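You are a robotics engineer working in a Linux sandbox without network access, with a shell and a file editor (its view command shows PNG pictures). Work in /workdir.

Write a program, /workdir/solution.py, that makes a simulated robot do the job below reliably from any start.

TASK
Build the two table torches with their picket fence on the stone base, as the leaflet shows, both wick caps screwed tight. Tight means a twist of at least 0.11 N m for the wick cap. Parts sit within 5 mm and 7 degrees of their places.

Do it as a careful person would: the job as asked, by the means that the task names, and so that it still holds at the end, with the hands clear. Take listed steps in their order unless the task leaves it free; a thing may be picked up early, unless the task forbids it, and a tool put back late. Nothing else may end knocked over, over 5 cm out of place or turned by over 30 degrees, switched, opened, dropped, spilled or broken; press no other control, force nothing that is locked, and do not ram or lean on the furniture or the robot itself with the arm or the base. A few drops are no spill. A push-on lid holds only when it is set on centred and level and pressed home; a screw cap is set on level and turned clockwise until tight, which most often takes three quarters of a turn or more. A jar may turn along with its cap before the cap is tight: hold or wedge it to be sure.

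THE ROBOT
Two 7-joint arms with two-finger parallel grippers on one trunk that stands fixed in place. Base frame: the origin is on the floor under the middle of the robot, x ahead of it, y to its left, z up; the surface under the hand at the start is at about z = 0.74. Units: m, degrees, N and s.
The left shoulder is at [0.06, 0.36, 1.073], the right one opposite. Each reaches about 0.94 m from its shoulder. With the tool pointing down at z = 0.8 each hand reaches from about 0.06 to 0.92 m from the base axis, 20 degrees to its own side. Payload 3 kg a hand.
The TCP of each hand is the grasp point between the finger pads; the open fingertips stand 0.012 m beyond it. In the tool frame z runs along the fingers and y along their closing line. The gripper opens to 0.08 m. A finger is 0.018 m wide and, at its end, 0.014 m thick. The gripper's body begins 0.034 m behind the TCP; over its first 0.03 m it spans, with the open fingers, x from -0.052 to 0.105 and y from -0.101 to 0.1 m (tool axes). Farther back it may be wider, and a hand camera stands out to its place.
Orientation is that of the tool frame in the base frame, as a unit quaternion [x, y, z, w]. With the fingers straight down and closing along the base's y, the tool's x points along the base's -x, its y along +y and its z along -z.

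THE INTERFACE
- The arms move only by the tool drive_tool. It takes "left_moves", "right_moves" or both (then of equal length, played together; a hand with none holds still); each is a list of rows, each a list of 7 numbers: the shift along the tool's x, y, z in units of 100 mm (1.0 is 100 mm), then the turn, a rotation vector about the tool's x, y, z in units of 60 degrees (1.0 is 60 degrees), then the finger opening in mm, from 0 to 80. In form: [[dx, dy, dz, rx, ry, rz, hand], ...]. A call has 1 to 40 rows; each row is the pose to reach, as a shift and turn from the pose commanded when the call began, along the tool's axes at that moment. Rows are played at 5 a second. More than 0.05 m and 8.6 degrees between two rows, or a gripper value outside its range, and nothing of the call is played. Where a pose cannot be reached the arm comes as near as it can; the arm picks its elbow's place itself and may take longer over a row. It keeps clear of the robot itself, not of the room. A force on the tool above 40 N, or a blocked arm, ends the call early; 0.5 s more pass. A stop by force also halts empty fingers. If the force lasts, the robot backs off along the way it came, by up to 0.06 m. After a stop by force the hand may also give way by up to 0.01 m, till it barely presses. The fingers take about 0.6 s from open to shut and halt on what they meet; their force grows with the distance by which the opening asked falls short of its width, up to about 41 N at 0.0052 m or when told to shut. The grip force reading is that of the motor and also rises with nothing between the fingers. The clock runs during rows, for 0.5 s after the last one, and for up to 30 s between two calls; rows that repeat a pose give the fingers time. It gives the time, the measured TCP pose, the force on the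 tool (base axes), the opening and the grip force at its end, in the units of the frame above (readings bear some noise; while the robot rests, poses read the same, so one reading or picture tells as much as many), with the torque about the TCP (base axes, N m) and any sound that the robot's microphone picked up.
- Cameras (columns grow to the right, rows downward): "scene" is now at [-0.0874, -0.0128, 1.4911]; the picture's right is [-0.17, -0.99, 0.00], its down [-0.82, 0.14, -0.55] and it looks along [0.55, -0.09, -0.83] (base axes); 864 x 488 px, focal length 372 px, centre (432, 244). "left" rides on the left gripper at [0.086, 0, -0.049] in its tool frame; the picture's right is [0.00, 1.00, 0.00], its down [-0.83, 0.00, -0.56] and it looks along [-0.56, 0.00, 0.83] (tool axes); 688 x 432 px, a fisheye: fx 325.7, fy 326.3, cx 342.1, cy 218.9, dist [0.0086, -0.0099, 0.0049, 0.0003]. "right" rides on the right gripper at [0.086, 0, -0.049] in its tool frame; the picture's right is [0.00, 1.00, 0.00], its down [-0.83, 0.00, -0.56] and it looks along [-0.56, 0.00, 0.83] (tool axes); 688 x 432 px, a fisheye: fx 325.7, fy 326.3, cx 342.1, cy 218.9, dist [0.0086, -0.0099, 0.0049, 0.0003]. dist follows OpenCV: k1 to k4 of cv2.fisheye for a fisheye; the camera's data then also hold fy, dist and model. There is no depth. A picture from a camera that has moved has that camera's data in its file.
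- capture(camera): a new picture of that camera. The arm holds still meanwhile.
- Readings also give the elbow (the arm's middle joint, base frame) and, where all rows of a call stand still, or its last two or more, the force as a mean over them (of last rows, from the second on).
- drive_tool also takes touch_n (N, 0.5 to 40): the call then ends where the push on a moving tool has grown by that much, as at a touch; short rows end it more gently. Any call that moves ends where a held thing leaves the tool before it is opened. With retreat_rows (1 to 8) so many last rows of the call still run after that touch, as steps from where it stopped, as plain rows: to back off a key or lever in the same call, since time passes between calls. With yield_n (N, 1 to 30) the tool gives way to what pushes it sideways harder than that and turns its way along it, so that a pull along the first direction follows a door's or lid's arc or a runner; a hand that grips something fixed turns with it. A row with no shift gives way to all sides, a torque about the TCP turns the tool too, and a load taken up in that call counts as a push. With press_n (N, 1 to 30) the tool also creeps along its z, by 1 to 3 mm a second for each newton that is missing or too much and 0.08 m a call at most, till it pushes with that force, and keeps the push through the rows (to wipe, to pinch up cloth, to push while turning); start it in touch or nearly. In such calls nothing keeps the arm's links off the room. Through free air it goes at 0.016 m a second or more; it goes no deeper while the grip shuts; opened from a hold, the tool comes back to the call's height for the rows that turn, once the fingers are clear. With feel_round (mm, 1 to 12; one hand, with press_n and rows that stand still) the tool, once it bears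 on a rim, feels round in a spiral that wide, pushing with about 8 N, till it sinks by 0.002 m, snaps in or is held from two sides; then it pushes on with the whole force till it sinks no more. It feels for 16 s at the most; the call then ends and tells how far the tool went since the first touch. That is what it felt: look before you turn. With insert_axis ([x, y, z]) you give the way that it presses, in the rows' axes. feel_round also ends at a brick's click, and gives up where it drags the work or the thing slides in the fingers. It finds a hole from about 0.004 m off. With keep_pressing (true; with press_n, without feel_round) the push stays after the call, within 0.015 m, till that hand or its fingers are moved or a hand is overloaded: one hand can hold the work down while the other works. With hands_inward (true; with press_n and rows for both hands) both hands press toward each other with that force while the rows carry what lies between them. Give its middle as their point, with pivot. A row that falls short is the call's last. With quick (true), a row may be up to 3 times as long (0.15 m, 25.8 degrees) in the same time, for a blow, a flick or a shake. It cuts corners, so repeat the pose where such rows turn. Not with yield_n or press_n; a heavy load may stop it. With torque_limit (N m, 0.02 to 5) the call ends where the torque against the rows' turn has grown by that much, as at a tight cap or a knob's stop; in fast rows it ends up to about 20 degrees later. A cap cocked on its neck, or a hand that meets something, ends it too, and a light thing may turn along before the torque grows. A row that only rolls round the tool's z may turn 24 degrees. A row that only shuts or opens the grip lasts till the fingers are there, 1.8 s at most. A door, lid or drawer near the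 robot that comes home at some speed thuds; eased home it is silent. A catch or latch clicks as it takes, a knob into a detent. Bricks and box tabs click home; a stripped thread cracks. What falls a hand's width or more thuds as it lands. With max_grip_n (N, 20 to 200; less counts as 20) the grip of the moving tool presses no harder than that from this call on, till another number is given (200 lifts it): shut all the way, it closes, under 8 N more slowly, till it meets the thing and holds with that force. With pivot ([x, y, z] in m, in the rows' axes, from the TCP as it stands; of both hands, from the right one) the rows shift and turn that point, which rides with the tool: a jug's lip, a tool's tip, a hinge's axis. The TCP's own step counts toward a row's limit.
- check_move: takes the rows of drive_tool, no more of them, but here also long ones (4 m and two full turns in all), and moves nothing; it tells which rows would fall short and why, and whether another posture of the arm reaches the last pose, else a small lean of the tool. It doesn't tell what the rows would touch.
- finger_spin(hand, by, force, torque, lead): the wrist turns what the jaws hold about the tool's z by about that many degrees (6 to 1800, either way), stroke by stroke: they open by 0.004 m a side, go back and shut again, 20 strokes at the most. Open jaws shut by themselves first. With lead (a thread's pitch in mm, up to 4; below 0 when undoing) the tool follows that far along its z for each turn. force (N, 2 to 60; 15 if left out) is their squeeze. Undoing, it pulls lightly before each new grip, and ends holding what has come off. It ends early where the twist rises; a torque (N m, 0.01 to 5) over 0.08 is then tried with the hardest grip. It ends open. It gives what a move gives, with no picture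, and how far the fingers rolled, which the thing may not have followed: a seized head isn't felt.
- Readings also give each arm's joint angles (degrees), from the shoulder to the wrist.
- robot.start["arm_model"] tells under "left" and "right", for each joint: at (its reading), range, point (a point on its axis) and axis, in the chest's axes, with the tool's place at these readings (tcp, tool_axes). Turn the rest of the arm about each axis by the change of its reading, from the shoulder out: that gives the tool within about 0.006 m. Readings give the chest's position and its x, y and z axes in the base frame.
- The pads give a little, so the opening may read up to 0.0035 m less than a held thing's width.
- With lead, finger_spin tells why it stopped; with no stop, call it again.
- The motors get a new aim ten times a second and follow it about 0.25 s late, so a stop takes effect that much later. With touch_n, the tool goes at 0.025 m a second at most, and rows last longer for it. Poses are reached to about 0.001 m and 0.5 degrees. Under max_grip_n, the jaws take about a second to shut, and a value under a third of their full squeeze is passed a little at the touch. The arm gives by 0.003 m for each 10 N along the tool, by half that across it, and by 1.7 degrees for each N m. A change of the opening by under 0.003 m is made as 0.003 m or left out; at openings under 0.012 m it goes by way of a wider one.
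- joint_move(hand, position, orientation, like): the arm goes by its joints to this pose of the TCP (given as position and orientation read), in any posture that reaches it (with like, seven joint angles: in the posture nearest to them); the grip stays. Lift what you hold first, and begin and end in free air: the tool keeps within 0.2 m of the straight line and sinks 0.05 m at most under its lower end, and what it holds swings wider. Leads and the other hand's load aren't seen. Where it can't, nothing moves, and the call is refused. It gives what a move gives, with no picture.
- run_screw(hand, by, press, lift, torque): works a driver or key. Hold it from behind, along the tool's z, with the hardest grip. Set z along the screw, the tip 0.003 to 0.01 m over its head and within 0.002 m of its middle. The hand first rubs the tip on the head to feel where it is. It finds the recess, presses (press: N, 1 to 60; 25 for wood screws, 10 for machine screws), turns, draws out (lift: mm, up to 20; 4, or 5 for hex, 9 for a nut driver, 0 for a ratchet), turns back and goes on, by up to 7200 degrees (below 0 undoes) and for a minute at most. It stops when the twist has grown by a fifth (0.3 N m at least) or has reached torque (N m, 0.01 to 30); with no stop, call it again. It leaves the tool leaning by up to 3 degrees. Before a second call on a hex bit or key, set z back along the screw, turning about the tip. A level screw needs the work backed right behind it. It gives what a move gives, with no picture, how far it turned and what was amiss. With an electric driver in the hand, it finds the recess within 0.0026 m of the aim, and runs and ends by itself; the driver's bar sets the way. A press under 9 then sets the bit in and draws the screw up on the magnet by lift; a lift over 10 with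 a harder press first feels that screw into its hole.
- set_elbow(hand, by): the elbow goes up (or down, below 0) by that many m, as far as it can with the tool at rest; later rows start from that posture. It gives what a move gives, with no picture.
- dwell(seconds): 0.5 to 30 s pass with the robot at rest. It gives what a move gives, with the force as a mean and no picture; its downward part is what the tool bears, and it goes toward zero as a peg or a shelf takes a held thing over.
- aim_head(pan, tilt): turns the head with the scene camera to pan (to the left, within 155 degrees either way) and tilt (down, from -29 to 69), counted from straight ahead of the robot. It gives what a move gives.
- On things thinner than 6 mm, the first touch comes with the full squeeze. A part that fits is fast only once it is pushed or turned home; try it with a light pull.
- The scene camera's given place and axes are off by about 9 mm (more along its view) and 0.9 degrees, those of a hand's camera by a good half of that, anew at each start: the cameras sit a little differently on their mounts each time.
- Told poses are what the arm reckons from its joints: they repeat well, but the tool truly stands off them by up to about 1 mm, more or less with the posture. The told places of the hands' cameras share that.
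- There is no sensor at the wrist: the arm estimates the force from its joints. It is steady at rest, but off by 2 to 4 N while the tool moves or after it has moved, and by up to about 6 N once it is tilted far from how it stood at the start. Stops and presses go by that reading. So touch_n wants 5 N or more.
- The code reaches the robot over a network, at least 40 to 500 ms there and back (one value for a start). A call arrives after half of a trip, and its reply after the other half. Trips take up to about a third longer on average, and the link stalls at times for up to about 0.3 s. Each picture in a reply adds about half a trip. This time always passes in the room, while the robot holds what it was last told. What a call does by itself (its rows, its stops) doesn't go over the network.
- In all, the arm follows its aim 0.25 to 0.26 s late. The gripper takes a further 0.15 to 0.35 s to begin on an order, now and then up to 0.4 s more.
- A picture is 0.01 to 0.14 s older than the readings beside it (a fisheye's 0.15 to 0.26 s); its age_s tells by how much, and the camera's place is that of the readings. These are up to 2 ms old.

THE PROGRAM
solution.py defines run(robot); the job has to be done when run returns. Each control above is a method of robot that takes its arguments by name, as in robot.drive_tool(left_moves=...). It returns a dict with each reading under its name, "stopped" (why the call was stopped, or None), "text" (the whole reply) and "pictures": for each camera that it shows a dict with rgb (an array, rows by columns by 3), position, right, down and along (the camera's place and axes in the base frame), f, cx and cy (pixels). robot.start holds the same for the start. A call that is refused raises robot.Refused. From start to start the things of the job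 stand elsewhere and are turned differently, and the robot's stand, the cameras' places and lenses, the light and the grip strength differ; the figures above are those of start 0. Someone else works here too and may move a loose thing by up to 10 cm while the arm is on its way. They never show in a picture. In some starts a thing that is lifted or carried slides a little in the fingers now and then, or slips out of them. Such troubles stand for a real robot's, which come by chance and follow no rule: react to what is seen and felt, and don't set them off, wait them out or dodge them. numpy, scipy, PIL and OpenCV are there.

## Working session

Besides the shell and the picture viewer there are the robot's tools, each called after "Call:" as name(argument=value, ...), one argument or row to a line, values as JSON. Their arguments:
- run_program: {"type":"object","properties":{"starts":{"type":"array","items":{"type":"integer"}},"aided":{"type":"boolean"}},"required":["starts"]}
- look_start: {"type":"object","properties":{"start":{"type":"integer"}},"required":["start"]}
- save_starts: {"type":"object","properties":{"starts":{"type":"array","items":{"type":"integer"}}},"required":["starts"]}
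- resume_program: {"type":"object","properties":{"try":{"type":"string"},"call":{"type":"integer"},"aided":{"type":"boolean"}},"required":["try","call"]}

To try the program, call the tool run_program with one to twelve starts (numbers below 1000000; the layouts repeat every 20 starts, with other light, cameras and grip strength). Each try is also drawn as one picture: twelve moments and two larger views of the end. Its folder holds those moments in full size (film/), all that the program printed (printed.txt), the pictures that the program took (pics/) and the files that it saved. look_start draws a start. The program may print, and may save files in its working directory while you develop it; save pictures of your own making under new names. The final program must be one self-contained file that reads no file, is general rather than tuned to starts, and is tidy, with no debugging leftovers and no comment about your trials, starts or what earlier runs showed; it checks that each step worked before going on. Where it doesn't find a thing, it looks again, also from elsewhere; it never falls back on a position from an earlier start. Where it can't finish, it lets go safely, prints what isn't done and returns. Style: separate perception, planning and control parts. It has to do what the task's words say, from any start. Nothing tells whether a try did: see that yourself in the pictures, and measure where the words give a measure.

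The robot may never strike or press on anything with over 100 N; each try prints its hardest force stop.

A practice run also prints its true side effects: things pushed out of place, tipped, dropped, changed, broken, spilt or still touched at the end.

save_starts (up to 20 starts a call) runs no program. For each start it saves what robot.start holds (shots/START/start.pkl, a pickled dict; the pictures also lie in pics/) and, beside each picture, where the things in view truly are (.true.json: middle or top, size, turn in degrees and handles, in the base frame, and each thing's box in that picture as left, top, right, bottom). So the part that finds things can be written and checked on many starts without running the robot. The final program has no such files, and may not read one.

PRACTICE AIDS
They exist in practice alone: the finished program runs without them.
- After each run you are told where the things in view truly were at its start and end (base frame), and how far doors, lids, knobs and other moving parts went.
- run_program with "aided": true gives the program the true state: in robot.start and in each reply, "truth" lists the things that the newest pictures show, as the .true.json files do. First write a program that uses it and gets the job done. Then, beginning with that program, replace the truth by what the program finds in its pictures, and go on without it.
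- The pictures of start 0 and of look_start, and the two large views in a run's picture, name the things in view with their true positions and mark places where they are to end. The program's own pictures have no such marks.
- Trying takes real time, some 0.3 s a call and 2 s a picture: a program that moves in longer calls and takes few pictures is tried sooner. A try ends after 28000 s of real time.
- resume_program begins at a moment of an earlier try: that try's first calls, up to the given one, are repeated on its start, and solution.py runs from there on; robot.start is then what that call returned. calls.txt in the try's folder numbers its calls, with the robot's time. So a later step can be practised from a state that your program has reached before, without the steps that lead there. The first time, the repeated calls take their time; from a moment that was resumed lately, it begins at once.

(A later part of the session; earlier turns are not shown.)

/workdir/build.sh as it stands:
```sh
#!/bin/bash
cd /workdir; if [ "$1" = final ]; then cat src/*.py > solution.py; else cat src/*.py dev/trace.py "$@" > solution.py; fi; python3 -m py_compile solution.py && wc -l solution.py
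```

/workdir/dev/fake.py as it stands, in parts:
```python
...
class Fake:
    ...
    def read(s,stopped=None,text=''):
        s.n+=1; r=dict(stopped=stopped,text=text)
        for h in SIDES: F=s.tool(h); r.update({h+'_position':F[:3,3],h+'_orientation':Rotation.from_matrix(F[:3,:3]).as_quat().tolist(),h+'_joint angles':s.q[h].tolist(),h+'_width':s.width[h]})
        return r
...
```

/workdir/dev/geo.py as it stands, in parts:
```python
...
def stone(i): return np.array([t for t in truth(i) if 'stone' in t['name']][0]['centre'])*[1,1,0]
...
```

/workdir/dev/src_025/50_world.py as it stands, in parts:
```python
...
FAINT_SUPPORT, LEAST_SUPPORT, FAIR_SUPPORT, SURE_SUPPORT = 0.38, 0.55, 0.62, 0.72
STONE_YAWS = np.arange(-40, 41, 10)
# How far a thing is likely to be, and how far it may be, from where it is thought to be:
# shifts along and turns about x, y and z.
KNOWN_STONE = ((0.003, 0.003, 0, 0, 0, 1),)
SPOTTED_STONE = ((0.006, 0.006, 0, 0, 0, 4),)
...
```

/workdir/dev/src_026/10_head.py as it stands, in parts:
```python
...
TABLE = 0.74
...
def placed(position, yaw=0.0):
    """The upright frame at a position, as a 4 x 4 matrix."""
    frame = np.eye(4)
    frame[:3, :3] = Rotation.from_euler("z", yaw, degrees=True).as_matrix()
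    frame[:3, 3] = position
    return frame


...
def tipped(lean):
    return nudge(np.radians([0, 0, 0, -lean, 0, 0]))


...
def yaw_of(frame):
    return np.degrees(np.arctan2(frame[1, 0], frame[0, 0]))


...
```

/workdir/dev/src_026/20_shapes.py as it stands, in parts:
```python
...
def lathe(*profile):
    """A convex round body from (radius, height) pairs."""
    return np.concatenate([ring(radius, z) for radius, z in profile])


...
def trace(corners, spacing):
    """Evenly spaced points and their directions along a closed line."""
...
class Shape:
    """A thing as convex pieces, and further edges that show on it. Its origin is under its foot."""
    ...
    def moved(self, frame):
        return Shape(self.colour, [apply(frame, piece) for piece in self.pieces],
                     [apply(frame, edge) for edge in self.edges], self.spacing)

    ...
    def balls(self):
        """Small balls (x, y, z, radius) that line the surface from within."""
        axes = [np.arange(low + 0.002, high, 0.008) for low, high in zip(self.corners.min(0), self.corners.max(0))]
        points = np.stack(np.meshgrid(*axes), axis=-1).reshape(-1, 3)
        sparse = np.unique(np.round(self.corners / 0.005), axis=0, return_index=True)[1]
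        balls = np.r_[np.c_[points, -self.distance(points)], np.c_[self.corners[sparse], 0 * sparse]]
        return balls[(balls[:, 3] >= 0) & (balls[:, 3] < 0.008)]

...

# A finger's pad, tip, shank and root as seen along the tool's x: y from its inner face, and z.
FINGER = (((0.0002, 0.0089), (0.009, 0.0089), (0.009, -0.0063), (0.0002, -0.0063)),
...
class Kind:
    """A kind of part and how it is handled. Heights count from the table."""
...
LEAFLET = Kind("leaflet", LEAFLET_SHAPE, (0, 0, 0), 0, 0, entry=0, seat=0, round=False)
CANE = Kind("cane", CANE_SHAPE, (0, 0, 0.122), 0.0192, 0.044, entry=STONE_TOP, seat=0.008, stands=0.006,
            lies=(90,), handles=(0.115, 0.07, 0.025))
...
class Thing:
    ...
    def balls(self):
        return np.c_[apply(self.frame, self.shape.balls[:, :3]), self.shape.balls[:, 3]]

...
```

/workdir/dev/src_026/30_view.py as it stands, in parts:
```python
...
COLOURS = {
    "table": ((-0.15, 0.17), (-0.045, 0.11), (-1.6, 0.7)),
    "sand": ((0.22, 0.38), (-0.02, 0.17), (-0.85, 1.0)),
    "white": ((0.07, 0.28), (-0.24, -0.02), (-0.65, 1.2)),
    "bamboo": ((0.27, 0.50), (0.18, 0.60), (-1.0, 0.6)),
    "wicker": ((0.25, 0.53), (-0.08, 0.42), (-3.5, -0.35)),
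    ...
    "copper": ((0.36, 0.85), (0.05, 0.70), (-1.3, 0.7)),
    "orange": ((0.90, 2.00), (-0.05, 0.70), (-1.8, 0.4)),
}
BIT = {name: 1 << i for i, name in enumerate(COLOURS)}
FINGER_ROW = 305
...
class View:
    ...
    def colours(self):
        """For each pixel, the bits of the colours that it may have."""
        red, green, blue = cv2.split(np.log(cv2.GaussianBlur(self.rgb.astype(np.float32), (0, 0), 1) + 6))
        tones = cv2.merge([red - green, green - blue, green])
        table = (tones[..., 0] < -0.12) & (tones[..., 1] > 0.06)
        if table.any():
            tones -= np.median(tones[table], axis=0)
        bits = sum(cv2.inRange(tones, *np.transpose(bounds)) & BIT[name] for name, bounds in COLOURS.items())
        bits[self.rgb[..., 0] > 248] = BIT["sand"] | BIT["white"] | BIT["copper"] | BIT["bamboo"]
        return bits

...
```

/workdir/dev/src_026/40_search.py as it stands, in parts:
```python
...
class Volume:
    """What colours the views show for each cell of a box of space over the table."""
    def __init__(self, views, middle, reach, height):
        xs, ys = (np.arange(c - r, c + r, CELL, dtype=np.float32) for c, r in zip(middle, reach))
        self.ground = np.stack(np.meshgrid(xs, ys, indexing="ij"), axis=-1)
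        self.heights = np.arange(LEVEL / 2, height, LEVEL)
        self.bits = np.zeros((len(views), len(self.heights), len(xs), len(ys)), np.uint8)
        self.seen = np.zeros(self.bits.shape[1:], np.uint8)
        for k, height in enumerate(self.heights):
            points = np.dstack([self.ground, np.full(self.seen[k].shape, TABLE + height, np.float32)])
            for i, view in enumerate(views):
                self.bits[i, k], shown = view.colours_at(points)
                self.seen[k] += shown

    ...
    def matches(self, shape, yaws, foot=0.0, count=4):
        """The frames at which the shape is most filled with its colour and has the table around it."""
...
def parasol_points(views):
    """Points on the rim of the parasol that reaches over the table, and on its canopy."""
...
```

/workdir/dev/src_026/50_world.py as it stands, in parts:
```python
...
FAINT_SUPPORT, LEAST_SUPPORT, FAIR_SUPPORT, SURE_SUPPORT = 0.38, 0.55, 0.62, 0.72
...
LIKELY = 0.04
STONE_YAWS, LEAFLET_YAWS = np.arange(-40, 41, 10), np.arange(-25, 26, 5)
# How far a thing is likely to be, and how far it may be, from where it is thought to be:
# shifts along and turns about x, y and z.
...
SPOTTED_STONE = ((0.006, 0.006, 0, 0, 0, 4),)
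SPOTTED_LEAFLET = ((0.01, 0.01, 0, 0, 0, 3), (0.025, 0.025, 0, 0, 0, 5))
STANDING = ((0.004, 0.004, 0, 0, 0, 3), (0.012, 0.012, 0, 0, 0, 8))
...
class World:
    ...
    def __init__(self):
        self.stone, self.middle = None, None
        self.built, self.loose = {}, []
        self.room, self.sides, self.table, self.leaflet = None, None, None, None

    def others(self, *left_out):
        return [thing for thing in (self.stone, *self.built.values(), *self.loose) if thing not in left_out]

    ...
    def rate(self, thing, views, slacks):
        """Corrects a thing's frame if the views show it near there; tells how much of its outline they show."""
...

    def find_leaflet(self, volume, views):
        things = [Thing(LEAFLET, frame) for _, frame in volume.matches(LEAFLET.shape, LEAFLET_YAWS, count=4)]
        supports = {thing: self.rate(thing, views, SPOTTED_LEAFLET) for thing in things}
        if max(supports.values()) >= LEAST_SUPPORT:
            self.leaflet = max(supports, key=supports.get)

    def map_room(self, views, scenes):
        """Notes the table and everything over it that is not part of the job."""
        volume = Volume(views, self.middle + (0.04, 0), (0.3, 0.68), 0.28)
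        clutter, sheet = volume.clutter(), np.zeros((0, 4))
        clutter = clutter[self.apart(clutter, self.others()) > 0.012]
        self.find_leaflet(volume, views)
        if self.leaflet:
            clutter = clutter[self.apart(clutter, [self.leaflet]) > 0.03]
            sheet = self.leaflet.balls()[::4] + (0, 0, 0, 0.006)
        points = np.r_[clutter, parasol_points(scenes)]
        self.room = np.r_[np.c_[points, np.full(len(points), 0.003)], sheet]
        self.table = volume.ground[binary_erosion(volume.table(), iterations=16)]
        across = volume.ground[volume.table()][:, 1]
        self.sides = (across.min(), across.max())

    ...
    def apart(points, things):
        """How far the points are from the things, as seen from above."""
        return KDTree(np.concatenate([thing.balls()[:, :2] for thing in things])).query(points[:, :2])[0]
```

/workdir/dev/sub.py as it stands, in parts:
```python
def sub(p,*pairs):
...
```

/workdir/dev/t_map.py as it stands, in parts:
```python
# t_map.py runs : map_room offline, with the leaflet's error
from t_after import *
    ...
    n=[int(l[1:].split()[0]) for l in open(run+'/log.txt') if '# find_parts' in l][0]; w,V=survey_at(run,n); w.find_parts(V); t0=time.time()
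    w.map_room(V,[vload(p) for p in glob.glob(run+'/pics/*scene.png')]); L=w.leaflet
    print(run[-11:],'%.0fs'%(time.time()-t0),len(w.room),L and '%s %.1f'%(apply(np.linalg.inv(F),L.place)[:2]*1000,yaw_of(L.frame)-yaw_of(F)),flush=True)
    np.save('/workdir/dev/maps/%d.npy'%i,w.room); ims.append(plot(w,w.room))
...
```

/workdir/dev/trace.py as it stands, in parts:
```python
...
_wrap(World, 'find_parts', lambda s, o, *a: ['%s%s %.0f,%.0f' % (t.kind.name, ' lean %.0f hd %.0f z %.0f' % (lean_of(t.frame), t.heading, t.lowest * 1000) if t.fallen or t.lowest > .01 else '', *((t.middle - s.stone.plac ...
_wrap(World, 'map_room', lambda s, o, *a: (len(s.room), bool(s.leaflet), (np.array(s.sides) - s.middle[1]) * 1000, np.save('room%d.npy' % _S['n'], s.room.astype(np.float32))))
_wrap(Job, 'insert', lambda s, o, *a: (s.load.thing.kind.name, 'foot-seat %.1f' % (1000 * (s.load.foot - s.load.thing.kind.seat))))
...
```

```bash
cd /workdir/dev; python3 - <<'EOF'
from sub import sub
sub('src/20_shapes.py',
('''# A finger's pad, tip''','''BALL_SHAPE = Shape(
    "pink", [lathe(*((0.052 * np.cos(turn), 0.088 * np.sin(turn)) for turn in np.radians(range(-84, 85, 14))))],
    spacing=0.004).moved(placed((0, 0, 0.056)) @ tipped(90))

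# A finger's pad, tip'''),
('''CANE = Kind("cane"''','''BALL = Kind("ball", BALL_SHAPE, (0, 0, 0), 0, 0, entry=0, seat=0, round=False)
CANE = Kind("cane"'''))
sub('src/30_view.py',
('''    "orange": ((0.90, 2.00), (-0.05, 0.70), (-1.8, 0.4)),
''','''    "orange": ((0.90, 2.00), (-0.05, 0.70), (-1.8, 0.4)),
    "pink": ((1.00, 3.50), (-2.50, -0.50), (-3.5, 0.4)),
'''),
('''        bits = sum(cv2.inRange(tones, *np.transpose(bounds)) & BIT[name] for name, bounds in COLOURS.items())
''','''        bits = sum((cv2.inRange(tones, *np.transpose(bounds)) > 0) * BIT[name] for name, bounds in COLOURS.items())
'''),
('BIT = {name: 1 << i for','BIT = {name: np.uint16(1 << i) for'))
sub('src/40_search.py',("len(xs), len(ys)), np.uint8)","len(xs), len(ys)), np.uint16)"))
sub('src/50_world.py',
('STONE_YAWS, LEAFLET_YAWS = np.arange(-40, 41, 10), np.arange(-25, 26, 5)\n',
 'STONE_YAWS = np.arange(-40, 41, 10)\n# The large things on the table that are no part of the job, with the yaws that are tried for them.\nBYSTANDERS = {LEAFLET: np.arange(-25, 26, 5), BALL: np.arange(-90, 90, 15)}\n'),
('SPOTTED_LEAFLET = (','SPOTTED_LARGE = ('),
('''        self.built, self.loose = {}, []
        self.room, self.sides, self.table, self.leaflet = None, None, None, None
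''','''        self.built, self.loose, self.bystanders = {}, [], {}
        self.room, self.sides, self.table = None, None, None
'''),
(('    def find_leaflet','        self.table = volume.ground['),
'''    def find_bystanders(self, volume, views):
        for kind, yaws in BYSTANDERS.items():
            things = [Thing(kind, frame) for _, frame in volume.matches(kind.shape, yaws)]
            supports = {thing: self.rate(thing, views, SPOTTED_LARGE) for thing in things}
            if max(supports.values()) >= LEAST_SUPPORT:
                self.bystanders[kind] = max(supports, key=supports.get)

    def map_room(self, views, scenes):
        """Notes the table and everything over it that is not part of the job.

        A known shape stands in for the rough hull that the views give, but for what lies low beside it.
        """
        volume = Volume(views, self.middle + (0.04, 0), (0.3, 0.68), 0.28)
        clutter = volume.clutter()
        clutter = clutter[self.apart(clutter, self.others()) > 0.012]
        self.find_bystanders(volume, views)
        for thing in self.bystanders.values():
            clutter = clutter[(self.apart(clutter, [thing]) > 0.06) | (clutter[:, 2] < TABLE + 0.036)]
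        points = np.r_[clutter, parasol_points(scenes)]
        self.room = np.concatenate([np.c_[points, np.full(len(points), 0.003)],
                                    *(thing.balls()[::3] + (0, 0, 0, 0.005) for thing in self.bystanders.values())])
'''))
sub('dev/trace.py',("bool(s.leaflet)","[k.name for k in s.bystanders]"))
s=open('t_map.py').read()
s=s.replace("L=w.leaflet","L=w.bystanders.get(LEAFLET); B=w.bystanders.get(BALL)").replace("yaw_of(F)),flush=True)","yaw_of(F)),'ball',B and '%s %.1f sup %.2f'%((B.place-w.stone.place-[.15,.38,0])*1000,yaw_of(B.frame),w.rate(B,V,SPOTTED_LARGE)),flush=True)")
open('t_map.py','w').write(s)
EOF
python3 t_map.py 024_start406 024_start416 024_start418 024_start417
```

```text
24_start406 6s 3981 [ 2.9 -0.2] 0.2 ball [-0.8 -1.3  0. ] 3.7 sup 0.71
24_start416 5s 3764 [ 3.5 -2. ] 0.4 ball [0.2 0.4 0. ] 5.7 sup 0.70
24_start418 5s 3798 [ 953.5 -292. ] -20.0 ball None
24_start417 6s 3919 [ 2.5 -0.9] 0.3 ball [-0.   1.7  0. ] 5.9 sup 0.70
```

View /workdir/view/a.png

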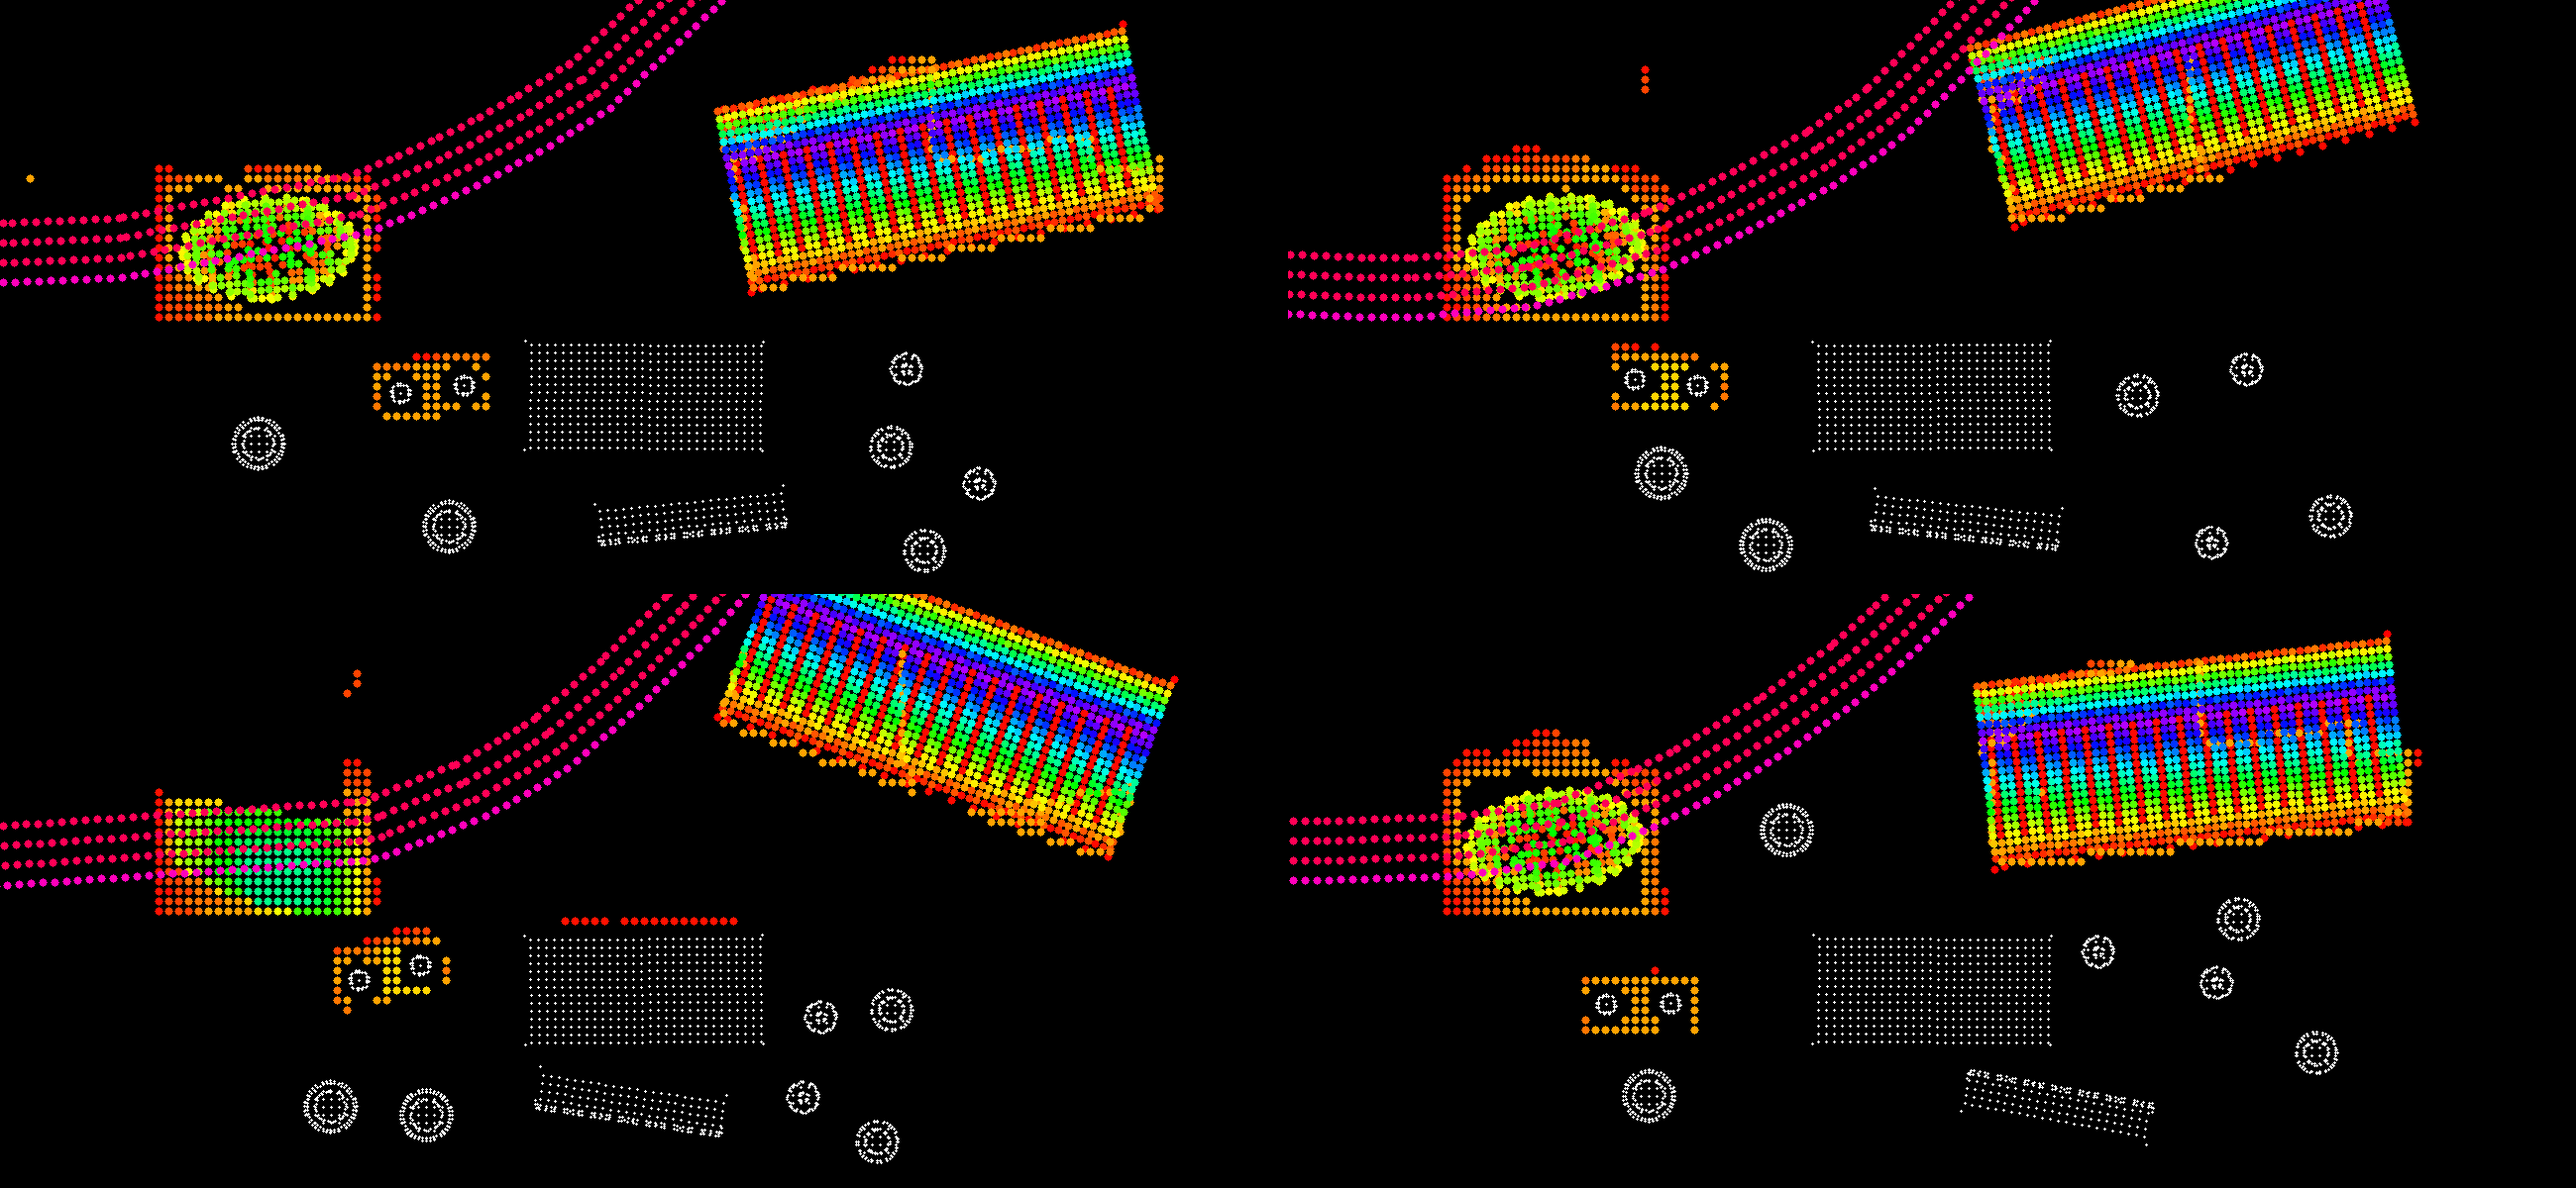

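```bash
cd /workdir; ls; ls dev dev/src; wc -l dev/src/*.py; cat dev/build.sh 2>/dev/null || cat build.sh
```

```text
__pycache__
build.sh
dev
pics
runs
shots
solution.py
src
start0
view
dev:
base.py
c514.pkl
dimfit.py
dims.py
exp.py
fa.txt
fake.py
fake_a.txt
fb.txt
fsum.py
geo.py
held.py
kin.py
lg.sh
lib.py
lr.sh
maps
near1.pkl
near2.pkl
none1.pkl
none2.pkl
o1.txt
o2.txt
replay.py
room.py
sheet.py
show.py
sl.py
sol_plain.py
src_020b
src_022
src_023
src_025
src_026
sub.py
t_514.py
t_after.py
t_ball.py
t_cal.py
t_cap.py
t_cap2.py
t_cls.py
t_col.py
t_dbg.py
t_drift.py
t_edge.py
t_elb.py
t_f.py
t_fall.py
t_find.py
t_fing.py
t_fing2.py
t_l17.py
t_l5.py
t_lay.py
t_leaf.py
t_lf.py
t_lf2.py
t_map.py
t_near.py
t_none.py
t_plan.py
t_pred.py
t_reach.py
t_rect.py
t_rem.py
t_room.py
t_search.py
t_see.py
t_shove.py
t_slips.py
t_sup.py
t_surv.py
t_tint.py
t_up.py
t_up2.py
t_v.py
t_x.py
trace.py
v1.py
v2.py
v3.py
v4.py
v5.py
x_drop.py
x_hook.py
x_real.py
x_slip.py
x_top.py
#!/bin/bash
cd /workdir; if [ "$1" = final ]; then cat src/*.py > solution.py; else cat src/*.py dev/trace.py "$@" > solution.py; fi; python3 -m py_compile solution.py && wc -l solution.pyls: cannot access 'dev/src': No such file or directory
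wc: 'dev/src/*.py': No such file or directory
```

```bash
cd /workdir/dev; cat src/80_job.py
```

```text
cat: src/80_job.py: No such file or directory
```

```bash
cd /workdir/dev; cat src/65_plan.py
```

```text
cat: src/65_plan.py: No such file or directory
```

```bash
cd /workdir; wc -l src/*.py; cat src/80_job.py
```

```text
   68 src/10_head.py
  252 src/20_shapes.py
   98 src/30_view.py
  117 src/35_fit.py
   86 src/40_search.py
  224 src/50_world.py
  193 src/60_body.py
  368 src/65_plan.py
  161 src/70_control.py
  395 src/80_job.py
 1962 total


# ======================================================================== the job

ATTEMPTS, MOST_MOVES = 8, 4
LIFT_STEP, CARRY_STEP = 0.015, 0.03
HOLD_OPENING, TURN_OPENING, MOST_STROKES = 0.058, 0.043, 10
# A last short turn with a grip so light that the fingers slide on the cap before its thread is strained.
SNUG_GRIP, SNUG_TURN = 20, 18
# At this height the fingertips pass over a cap that is screwed down, and meet one that is not.
GAUGE_Z = TABLE + CAP_TIGHT + 0.0305
# How far a finished torch may lean, as measured at its cap.
MOST_OFF = 0.003
# Where a part is aimed, from the place that the pictures give, when it keeps catching on the rim.
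AIMS = ((0, 0), (0, 0), (0.0015, 0), (-0.0015, 0), (0, 0.0015), (0, -0.0015))


@dataclass
class Load:
    """A thing in a hand: its frame from the tool, the stance in which it was picked, and the plan for it."""
    arm: Arm
    thing: Thing
    grip: np.ndarray
    origin: Stance
    plan: Transfer

    @property
    def foot(self):
        """The height of its lowest point over the table."""
        return Thing(self.thing.kind, self.arm.frame @ self.grip).lowest

    def measure(self, views):
        """Corrects the grip by the views; tells whether they show the thing in the fingers."""
        fit = locate(self.thing.shape, self.grip, views, HELD, in_hand=True)
        if fit.support >= LEAST_SUPPORT:
            self.grip = fit.frame
        return fit.support >= LEAST_SUPPORT

    def tool(self, frame, height):
        """The tool's frame that has the thing upright over a frame, with its foot at a height over the table."""
        yaw = yaw_of(self.arm.frame @ self.grip if self.thing.kind.round else frame)
        return placed([*frame[:2, 3], TABLE + height], yaw) @ np.linalg.inv(self.grip)


class Job:
    def __init__(self, robot):
        self.robot, self.world = robot, World()
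        self.arms = {hand: Arm(robot, hand) for hand in SIDES}
        self.scenes = [View(robot.start["pictures"]["scene"])]
        self.planner, self.load, self.seat = None, None, None

    def steps(self):
        """The leaflet's steps in their order, each a name and an action."""
        steps = []
        for kind, seats in PARTS.items():
            for torch, y in seats.items():
                steps.append((f"fit the {torch} {kind.name}", partial(self.fit, kind, y)))
                if kind is CAP:
                    steps.append((f"tighten the {torch} cap", partial(self.tighten, y)))
        return steps

    def work(self):
        """Does the steps, each again after trouble, and gives the names of those that are not done."""
        steps, failures, surveyed = self.steps(), 0, False
        while steps and failures < ATTEMPTS:
            try:
                if not surveyed:
                    self.clear_hands()
                    self.survey()
                    self.make_room()
                    surveyed = True
                steps[0][1]()
                steps, failures = steps[1:], 0
            except Trouble as trouble:
                print(f"Trying to {steps[0][0]}: {trouble}.")
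                failures, surveyed = failures + 1, False
        with suppress(Trouble):
            self.clear_hands()
        return [name for name, _ in steps]

    # ---------------------------------------------------------------- looking round

    def get_ready(self):
        """Finds the stone with the head's camera and parks the hands on both sides of it."""
        world = self.world
        for head in ((0, 55), (20, 50), (-20, 50), (0, 40), None):
            if world.spot_stone(self.scenes[-1:]):
                break
            if head is None:
                raise Trouble("the stone is not to be seen")
            self.scenes.append(look_ahead(self.robot, head))
        world.measure(world.stone, self.scenes[-1:], SPOTTED_STONE)
        world.middle = world.stone.place[:2].copy()
        for hand, arm in self.arms.items():
            arm.set_park(park_stance(hand, world.middle))
        self.planner = Planner(self.arms, world)
        for arm in self.arms.values():
            arm.go_park()
        self.scenes.append(look_ahead(self.robot))

    def tour(self, arm, stations):
        views = []
        for stance in survey_stances(arm.hand, self.world.middle, stations, TRAVEL_Z if self.world.built else 0):
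            arm.fly(stance)
            views.append(arm.look())
        arm.go_park()
        return views

    def survey(self):
        """Looks over the whole table with both hands, and from more sides if a part is not found."""
        world = self.world
        if self.planner is None:
            self.get_ready()
        world.loose = []
        tours = {arm: self.tour(arm, STATIONS) for arm in self.arms.values()}
        views = sum(tours.values(), [])
        for arm in tours:
            if arm.mount is None and world.spot_stone(views):
                arm.mount = world.calibrate(tours[arm])
        if not world.find_stone(views):
            raise Trouble("the stone is not to be seen")
        world.find_parts(views)
        if any(map(world.missing, PARTS)):
            more = [view for arm in tours for view in self.tour(arm, MORE_STATIONS)]
            views += more
            world.find_parts(views)
            if self.seat and self.seat not in world.built:
                world.find_seated(views, *self.seat)
        world.map_room(views, self.scenes)
        for arm in tours:
            arm.sides = world.sides

    def make_room(self):
        """Moves the parts that are on the stone, that have fallen, or that the torches would put out of the hands' way."""
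        world = self.world
        for thing in list(world.loose):
            y = world.due(thing)
            near = world.apart(thing.middle[None], [world.stone])[0] < 0.12 and thing.kind not in (CANE, FENCE)
            if self.seat and thing.kind is self.seat[0] and world.on_stone(thing):
                if y == self.seat[1] and world.sits(thing, y):
                    world.loose.remove(thing)
                    world.built[self.seat] = thing
            elif world.on_stone(thing) or (thing.fallen or near) and not self.planner.will_fit(thing, y, world.others(thing)):
                self.make_ready(thing, y)

    # ---------------------------------------------------------------- moving parts

    def fit(self, kind, y):
        """Takes a part of this kind and puts it on its seat at y along the stone."""
        if (kind, y) in self.world.built:
            return
        self.seat = kind, y
        plan = self.way_to_seat(kind, y)
        self.pick(plan)
        self.insert(y)
        load = self.let_go()
        self.check_seat(load, y)
        self.world.built[kind, y] = load.thing
        self.withdraw(load.arm)

    def way_to_seat(self, kind, y):
        """The best way for a part of this kind to its seat, if need be after moving it or its neighbours."""
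        world = self.world
        for _ in range(MOST_MOVES):
            things = [thing for thing in world.loose if thing.kind is kind]
            if not things:
                raise Trouble(f"no {kind.name} is to be seen")
            things = list(filter(world.on_stone, things)) or things
            if plan := self.planner.choose(things, y):
                return plan
            gaps = {other: world.apart(other.middle[None], things)[0] for other in world.loose if other.kind is not kind}
            neighbours = [other for other in sorted(gaps, key=gaps.get) if gaps[other] < 0.11]
            if not (any(self.make_ready(thing, y) for thing in things)
                    or any(self.make_ready(other, world.due(other)) for other in neighbours)):
                break
        raise Trouble(f"there is no clear way for the {kind.name}")

    def make_ready(self, thing, y):
        """Moves a part to a spot that is better for taking it to its seat; tells whether there was a way."""
        plan = self.planner.ready(thing, y, self.world.others(thing))
        if plan is None:
            return False
        self.pick(plan)
        self.set_down(plan.release)
        thing.frame = (plan.goal if 60 < lean_of(plan.goal.frame) < 170 else plan.goal.upright()).frame
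        self.world.loose.append(thing)
        self.withdraw(self.arms[plan.grasp.hand])
        return True

    def pick(self, plan):
        """Takes the thing and carries it to over its goal."""
        arm, thing, stance, world = self.arms[plan.grasp.hand], plan.grasp.thing, plan.grasp.stance, self.world
        arm.opening = plan.grasp.opening
        arm.fly(*plan.grasp.approach.stances, stance.hover())
        for step in (0.005, 0.002):
            before, short = Thing(thing.kind, thing.frame), arm.frame[:3, 3] - stance.place
            if not world.measure(thing, [arm.look()], STANDING):
                raise Trouble(f"the {thing.kind.name} is no longer where it was")
            stance = replace(stance, place=apply(thing.frame @ np.linalg.inv(before.frame), stance.place),
                             yaw=stance.yaw + wrapped(thing.heading - before.heading))
            if arm.feel((placed(short) @ stance.frame, step), (stance.frame, step)):
                raise Trouble(f"the hand met something on its way to the {thing.kind.name}")
        world.loose.remove(thing)
        plan.carry = self.planner.lowest_carry(plan, arm.joints, world.others())
        self.take(arm, thing, stance, plan)
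        arm.move(route([arm.stance, *plan.carry], arm.frame, CARRY_STEP))
        if not arm.loaded:
            raise Trouble(f"the {thing.kind.name} has slipped out of the fingers")

    def take(self, arm, thing, origin, plan):
        """Shuts the fingers on the thing between them and lifts it."""
        arm.grasp(thing.kind, square=not thing.fallen)
        self.load = Load(arm, thing, thing.gripped(arm.frame), origin, plan)
        arm.move(route([arm.stance, *arm.stance.way_out(plan.carry[0].place[2])], arm.frame, LIFT_STEP))

    def sight(self, y):
        """Looks at the held part and its seat from two places; gives the frame where it goes in."""
        world, load = self.world, self.load
        arm, kind, steep = load.arm, load.thing.kind, load.plan.release.steep
        for _ in range(2):
            above = load.tool(world.mouth(kind, y), kind.entry + (0.06 if steep else 0.025))
            views = []
            for frame in (self.sidestep(arm, above, 0.04 if kind.round else 0.07), above):
                arm.slide(frame, 0.025)
                views.append(arm.look())
            if not arm.loaded or not load.measure(views):
                raise Trouble(f"the {kind.name} is not seen in the fingers")
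            for view in views:
                view.hiders.append((kind.shape, view.tool @ load.grip))
            before = world.stone.place.copy()
            if not (steep or world.find_stone(views)):
                raise Trouble("the stone is no longer where it was")
            if length(world.stone.place - before) < 0.01:
                break
            arm.fly(arm.stance.at(TRAVEL_Z))
        if not all(world.measure(bearer, views, BUILT) for bearer in world.bearers(kind, y)):
            raise Trouble(f"the seat for the {kind.name} is not seen clearly")
        return world.mouth(kind, y)

    def insert(self, y):
        """Lowers the held part until it rests on its seat."""
        load = self.load
        arm, kind = load.arm, load.thing.kind
        for aim in AIMS:
            mouth = placed([*aim, 0]) @ self.sight(y)
            arm.slide(load.tool(mouth, kind.entry + 0.006))
            inside, near = max(kind.entry - 0.006, kind.seat), min(kind.entry - 0.006, kind.seat + 0.006)
            arm.feel((load.tool(mouth, inside), 0.0015), (load.tool(mouth, max(near, kind.seat)), 0.005),
                     (load.tool(mouth, kind.seat - 0.004), 0.0015))
            if load.foot < kind.seat + 0.006:
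                return
            arm.lift(kind.entry + 0.025 - load.foot, 0.006)
        raise Trouble(f"the {kind.name} does not go onto its seat")

    def let_go(self):
        """Opens the fingers and lifts them off the thing."""
        load, self.load = self.load, None
        load.thing.frame = load.arm.frame @ load.grip
        load.arm.set_fingers(load.plan.grasp.opening)
        load.arm.lift(0.045, 0.008)
        return load

    def check_seat(self, load, y):
        """Looks whether a part sits in its place, and takes it off again if it sits badly."""
        arm, thing, seat = load.arm, load.thing, self.world.seat(load.thing.kind, y)
        above, views = arm.frame, []
        for frame in (None, self.sidestep(arm, placed(0.02 * UP) @ above, 0.04)):
            if frame is not None:
                arm.slide(frame, 0.025)
            views.append(arm.look())
            thing.frame = placed([*(above @ load.grip)[:2, 3], seat[2, 3]], yaw_of(thing.frame))
            seen = self.world.measure(thing, views, PLACED)
            if seen and self.world.sits(thing, y):
                return
        if not seen:
            raise Trouble(f"the {thing.kind.name} is not seen on its seat")
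        grasp = replace(arm.stance, place=apply(thing.frame, thing.kind.grip))
        arm.slide(grasp.raised(0.045).frame)
        arm.feel((grasp.frame, 0.003))
        self.take(arm, thing, load.origin, load.plan)
        raise Trouble(f"the {thing.kind.name} sat badly")

    @staticmethod
    def sidestep(arm, frame, by):
        """A frame beside the given one for a second view: toward the shoulder, and back if the camera is on top."""
        toward = np.sign(frame[:3, 1] @ (arm.kinematics.points[0] - frame[:3, 3]))
        return frame @ placed((0, by * toward, -0.09 * (frame[2, 0] > 0.5)))

    def withdraw(self, arm):
        """Takes a hand straight up, and then to its park."""
        arm.fly(arm.stance.at(max(TRAVEL_Z, arm.frame[2, 3])))
        via, postures = self.planner.way_home(arm.hand, arm.joints, arm.stance) if self.world.sides else ((), ())
        arm.swing(postures)
        arm.go_park(*via)

    def set_down(self, stance):
        """Lowers the held thing until it touches, to where the hand has this stance at most, and lets go."""
        self.load.arm.feel((stance.raised(0.012).frame, 0.005), (stance.raised(-0.002).frame, 0.0015))
        self.let_go()

    def clear_hands(self):
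        """Puts back what is held, and parks the hands."""
        load = self.load
        if load and load.arm.loaded:
            arm, way = load.arm, load.plan.carry
            height = max(way[0].place[2], arm.frame[2, 3])
            with suppress(Trouble):
                arm.fly(*(stance.at(height) for stance in (arm.stance, *way[-2::-1])), *load.origin.way_out(height)[::-1])
            self.set_down(arm.stance.at(load.origin.place[2]))
        self.load = None
        for arm in self.arms.values():
            if arm.park and length(arm.frame[:3, 3] - arm.park.place) > 0.01:
                arm.set_fingers(arm.width + 0.02 if arm.loaded else arm.opening)
                self.withdraw(arm)

    # ---------------------------------------------------------------- screwing

    def tighten(self, y):
        """Holds a canister with one hand and screws its cap tight with the other, and leaves the torch upright."""
        world = self.world
        cap, seat = world.built[CAP, y], world.seat(CAP, y)[:3, 3]
        plan = self.planner.screwing(seat, world.others())
        if plan is None:
            raise Trouble("there is no clear way to hold the canister")
        holder, turner = self.arms[plan.holder], self.arms[plan.turner]
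        holder.set_fingers(HOLD_OPENING)
        holder.swing(plan.postures[1:])
        try:
            for again in range(MOST_MOVES):
                self.hold(holder, plan, cap.place)
                cap.frame = placed([*seat[:2], cap.place[2]])
                if not again:
                    self.turn(turner, cap, plan.grip)
                self.unhand(holder, plan)
                if not world.measure(cap, [turner.look()], BUILT):
                    raise Trouble("the cap is not seen clearly")
                if length((cap.place - seat)[:2]) < MOST_OFF:
                    return
            raise Trouble("the torch does not stay upright")
        finally:
            turner.go_park(turner.stance.at(max(TRAVEL_Z, turner.frame[2, 3])))
            self.unhand(holder, plan)
            holder.slide(plan.high.frame, 0.03)
            holder.swing(plan.postures[-2::-1])

    @staticmethod
    def hold(arm, plan, axis):
        """Takes the canister, whose axis is at the given point, and holds its torch upright."""
        lean = placed([*(axis - plan.grip.place)[:2], 0])
        arm.slide(lean @ plan.ready.frame, 0.03)
        if arm.feel((lean @ plan.hold.frame, 0.005)):
            raise Trouble("the hand met something on its way to the canister")
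        arm.grasp(CANISTER)
        arm.slide(plan.hold.frame, 0.002)

    @staticmethod
    def unhand(arm, plan):
        arm.set_fingers(HOLD_OPENING)
        arm.slide(plan.ready.frame, 0.01)

    def turn(self, arm, cap, grip):
        """Screws the cap down till it is tight, and feels whether it has come all the way down."""
        arm.opening = TURN_OPENING
        arm.fly(grip.raised(0.05))
        if not self.world.measure(cap, [arm.look()], PLACED):
            raise Trouble("the cap is not seen clearly")
        grip = replace(grip, place=np.r_[cap.place[:2], SCREW_Z])
        if arm.feel((grip.raised(0.045).frame, 0.005), (grip.frame, 0.005)):
            raise Trouble("the hand met something on its way to the cap")
        for _ in range(MOST_STROKES):
            tight = arm.screw()
            arm.opening = TURN_OPENING
            arm.fly(replace(grip, place=np.r_[arm.frame[:2, 3], SCREW_Z]))
            if tight:
                break
        else:
            raise Trouble("the cap does not get tight")
        arm.set_fingers(0, force=SNUG_GRIP)
        if abs(arm.width - CAP.width) > 0.003:
            raise Trouble("the fingers did not close on the cap")
        arm.move(glide(arm.frame, arm.frame @ placed((0, 0, 0), SNUG_TURN), turn=3))
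        arm.set_fingers(TURN_OPENING)
        arm.slide(arm.stance.at(GAUGE_Z).frame, 0.004)
        arm.set_fingers(CAP.width - 0.008)
        down = arm.width < CAP.width - 0.005
        arm.set_fingers(TURN_OPENING)
        if not down:
            raise Trouble("the cap is not screwed down")
        cap.frame = placed([*arm.frame[:2, 3], TABLE + CAP_TIGHT])
        arm.lift(0.04)


def run(robot):
    undone = Job(robot).work()
    print("Not done: " + ", ".join(undone) + "." if undone else "Both torches are built and their caps are tight.")
```

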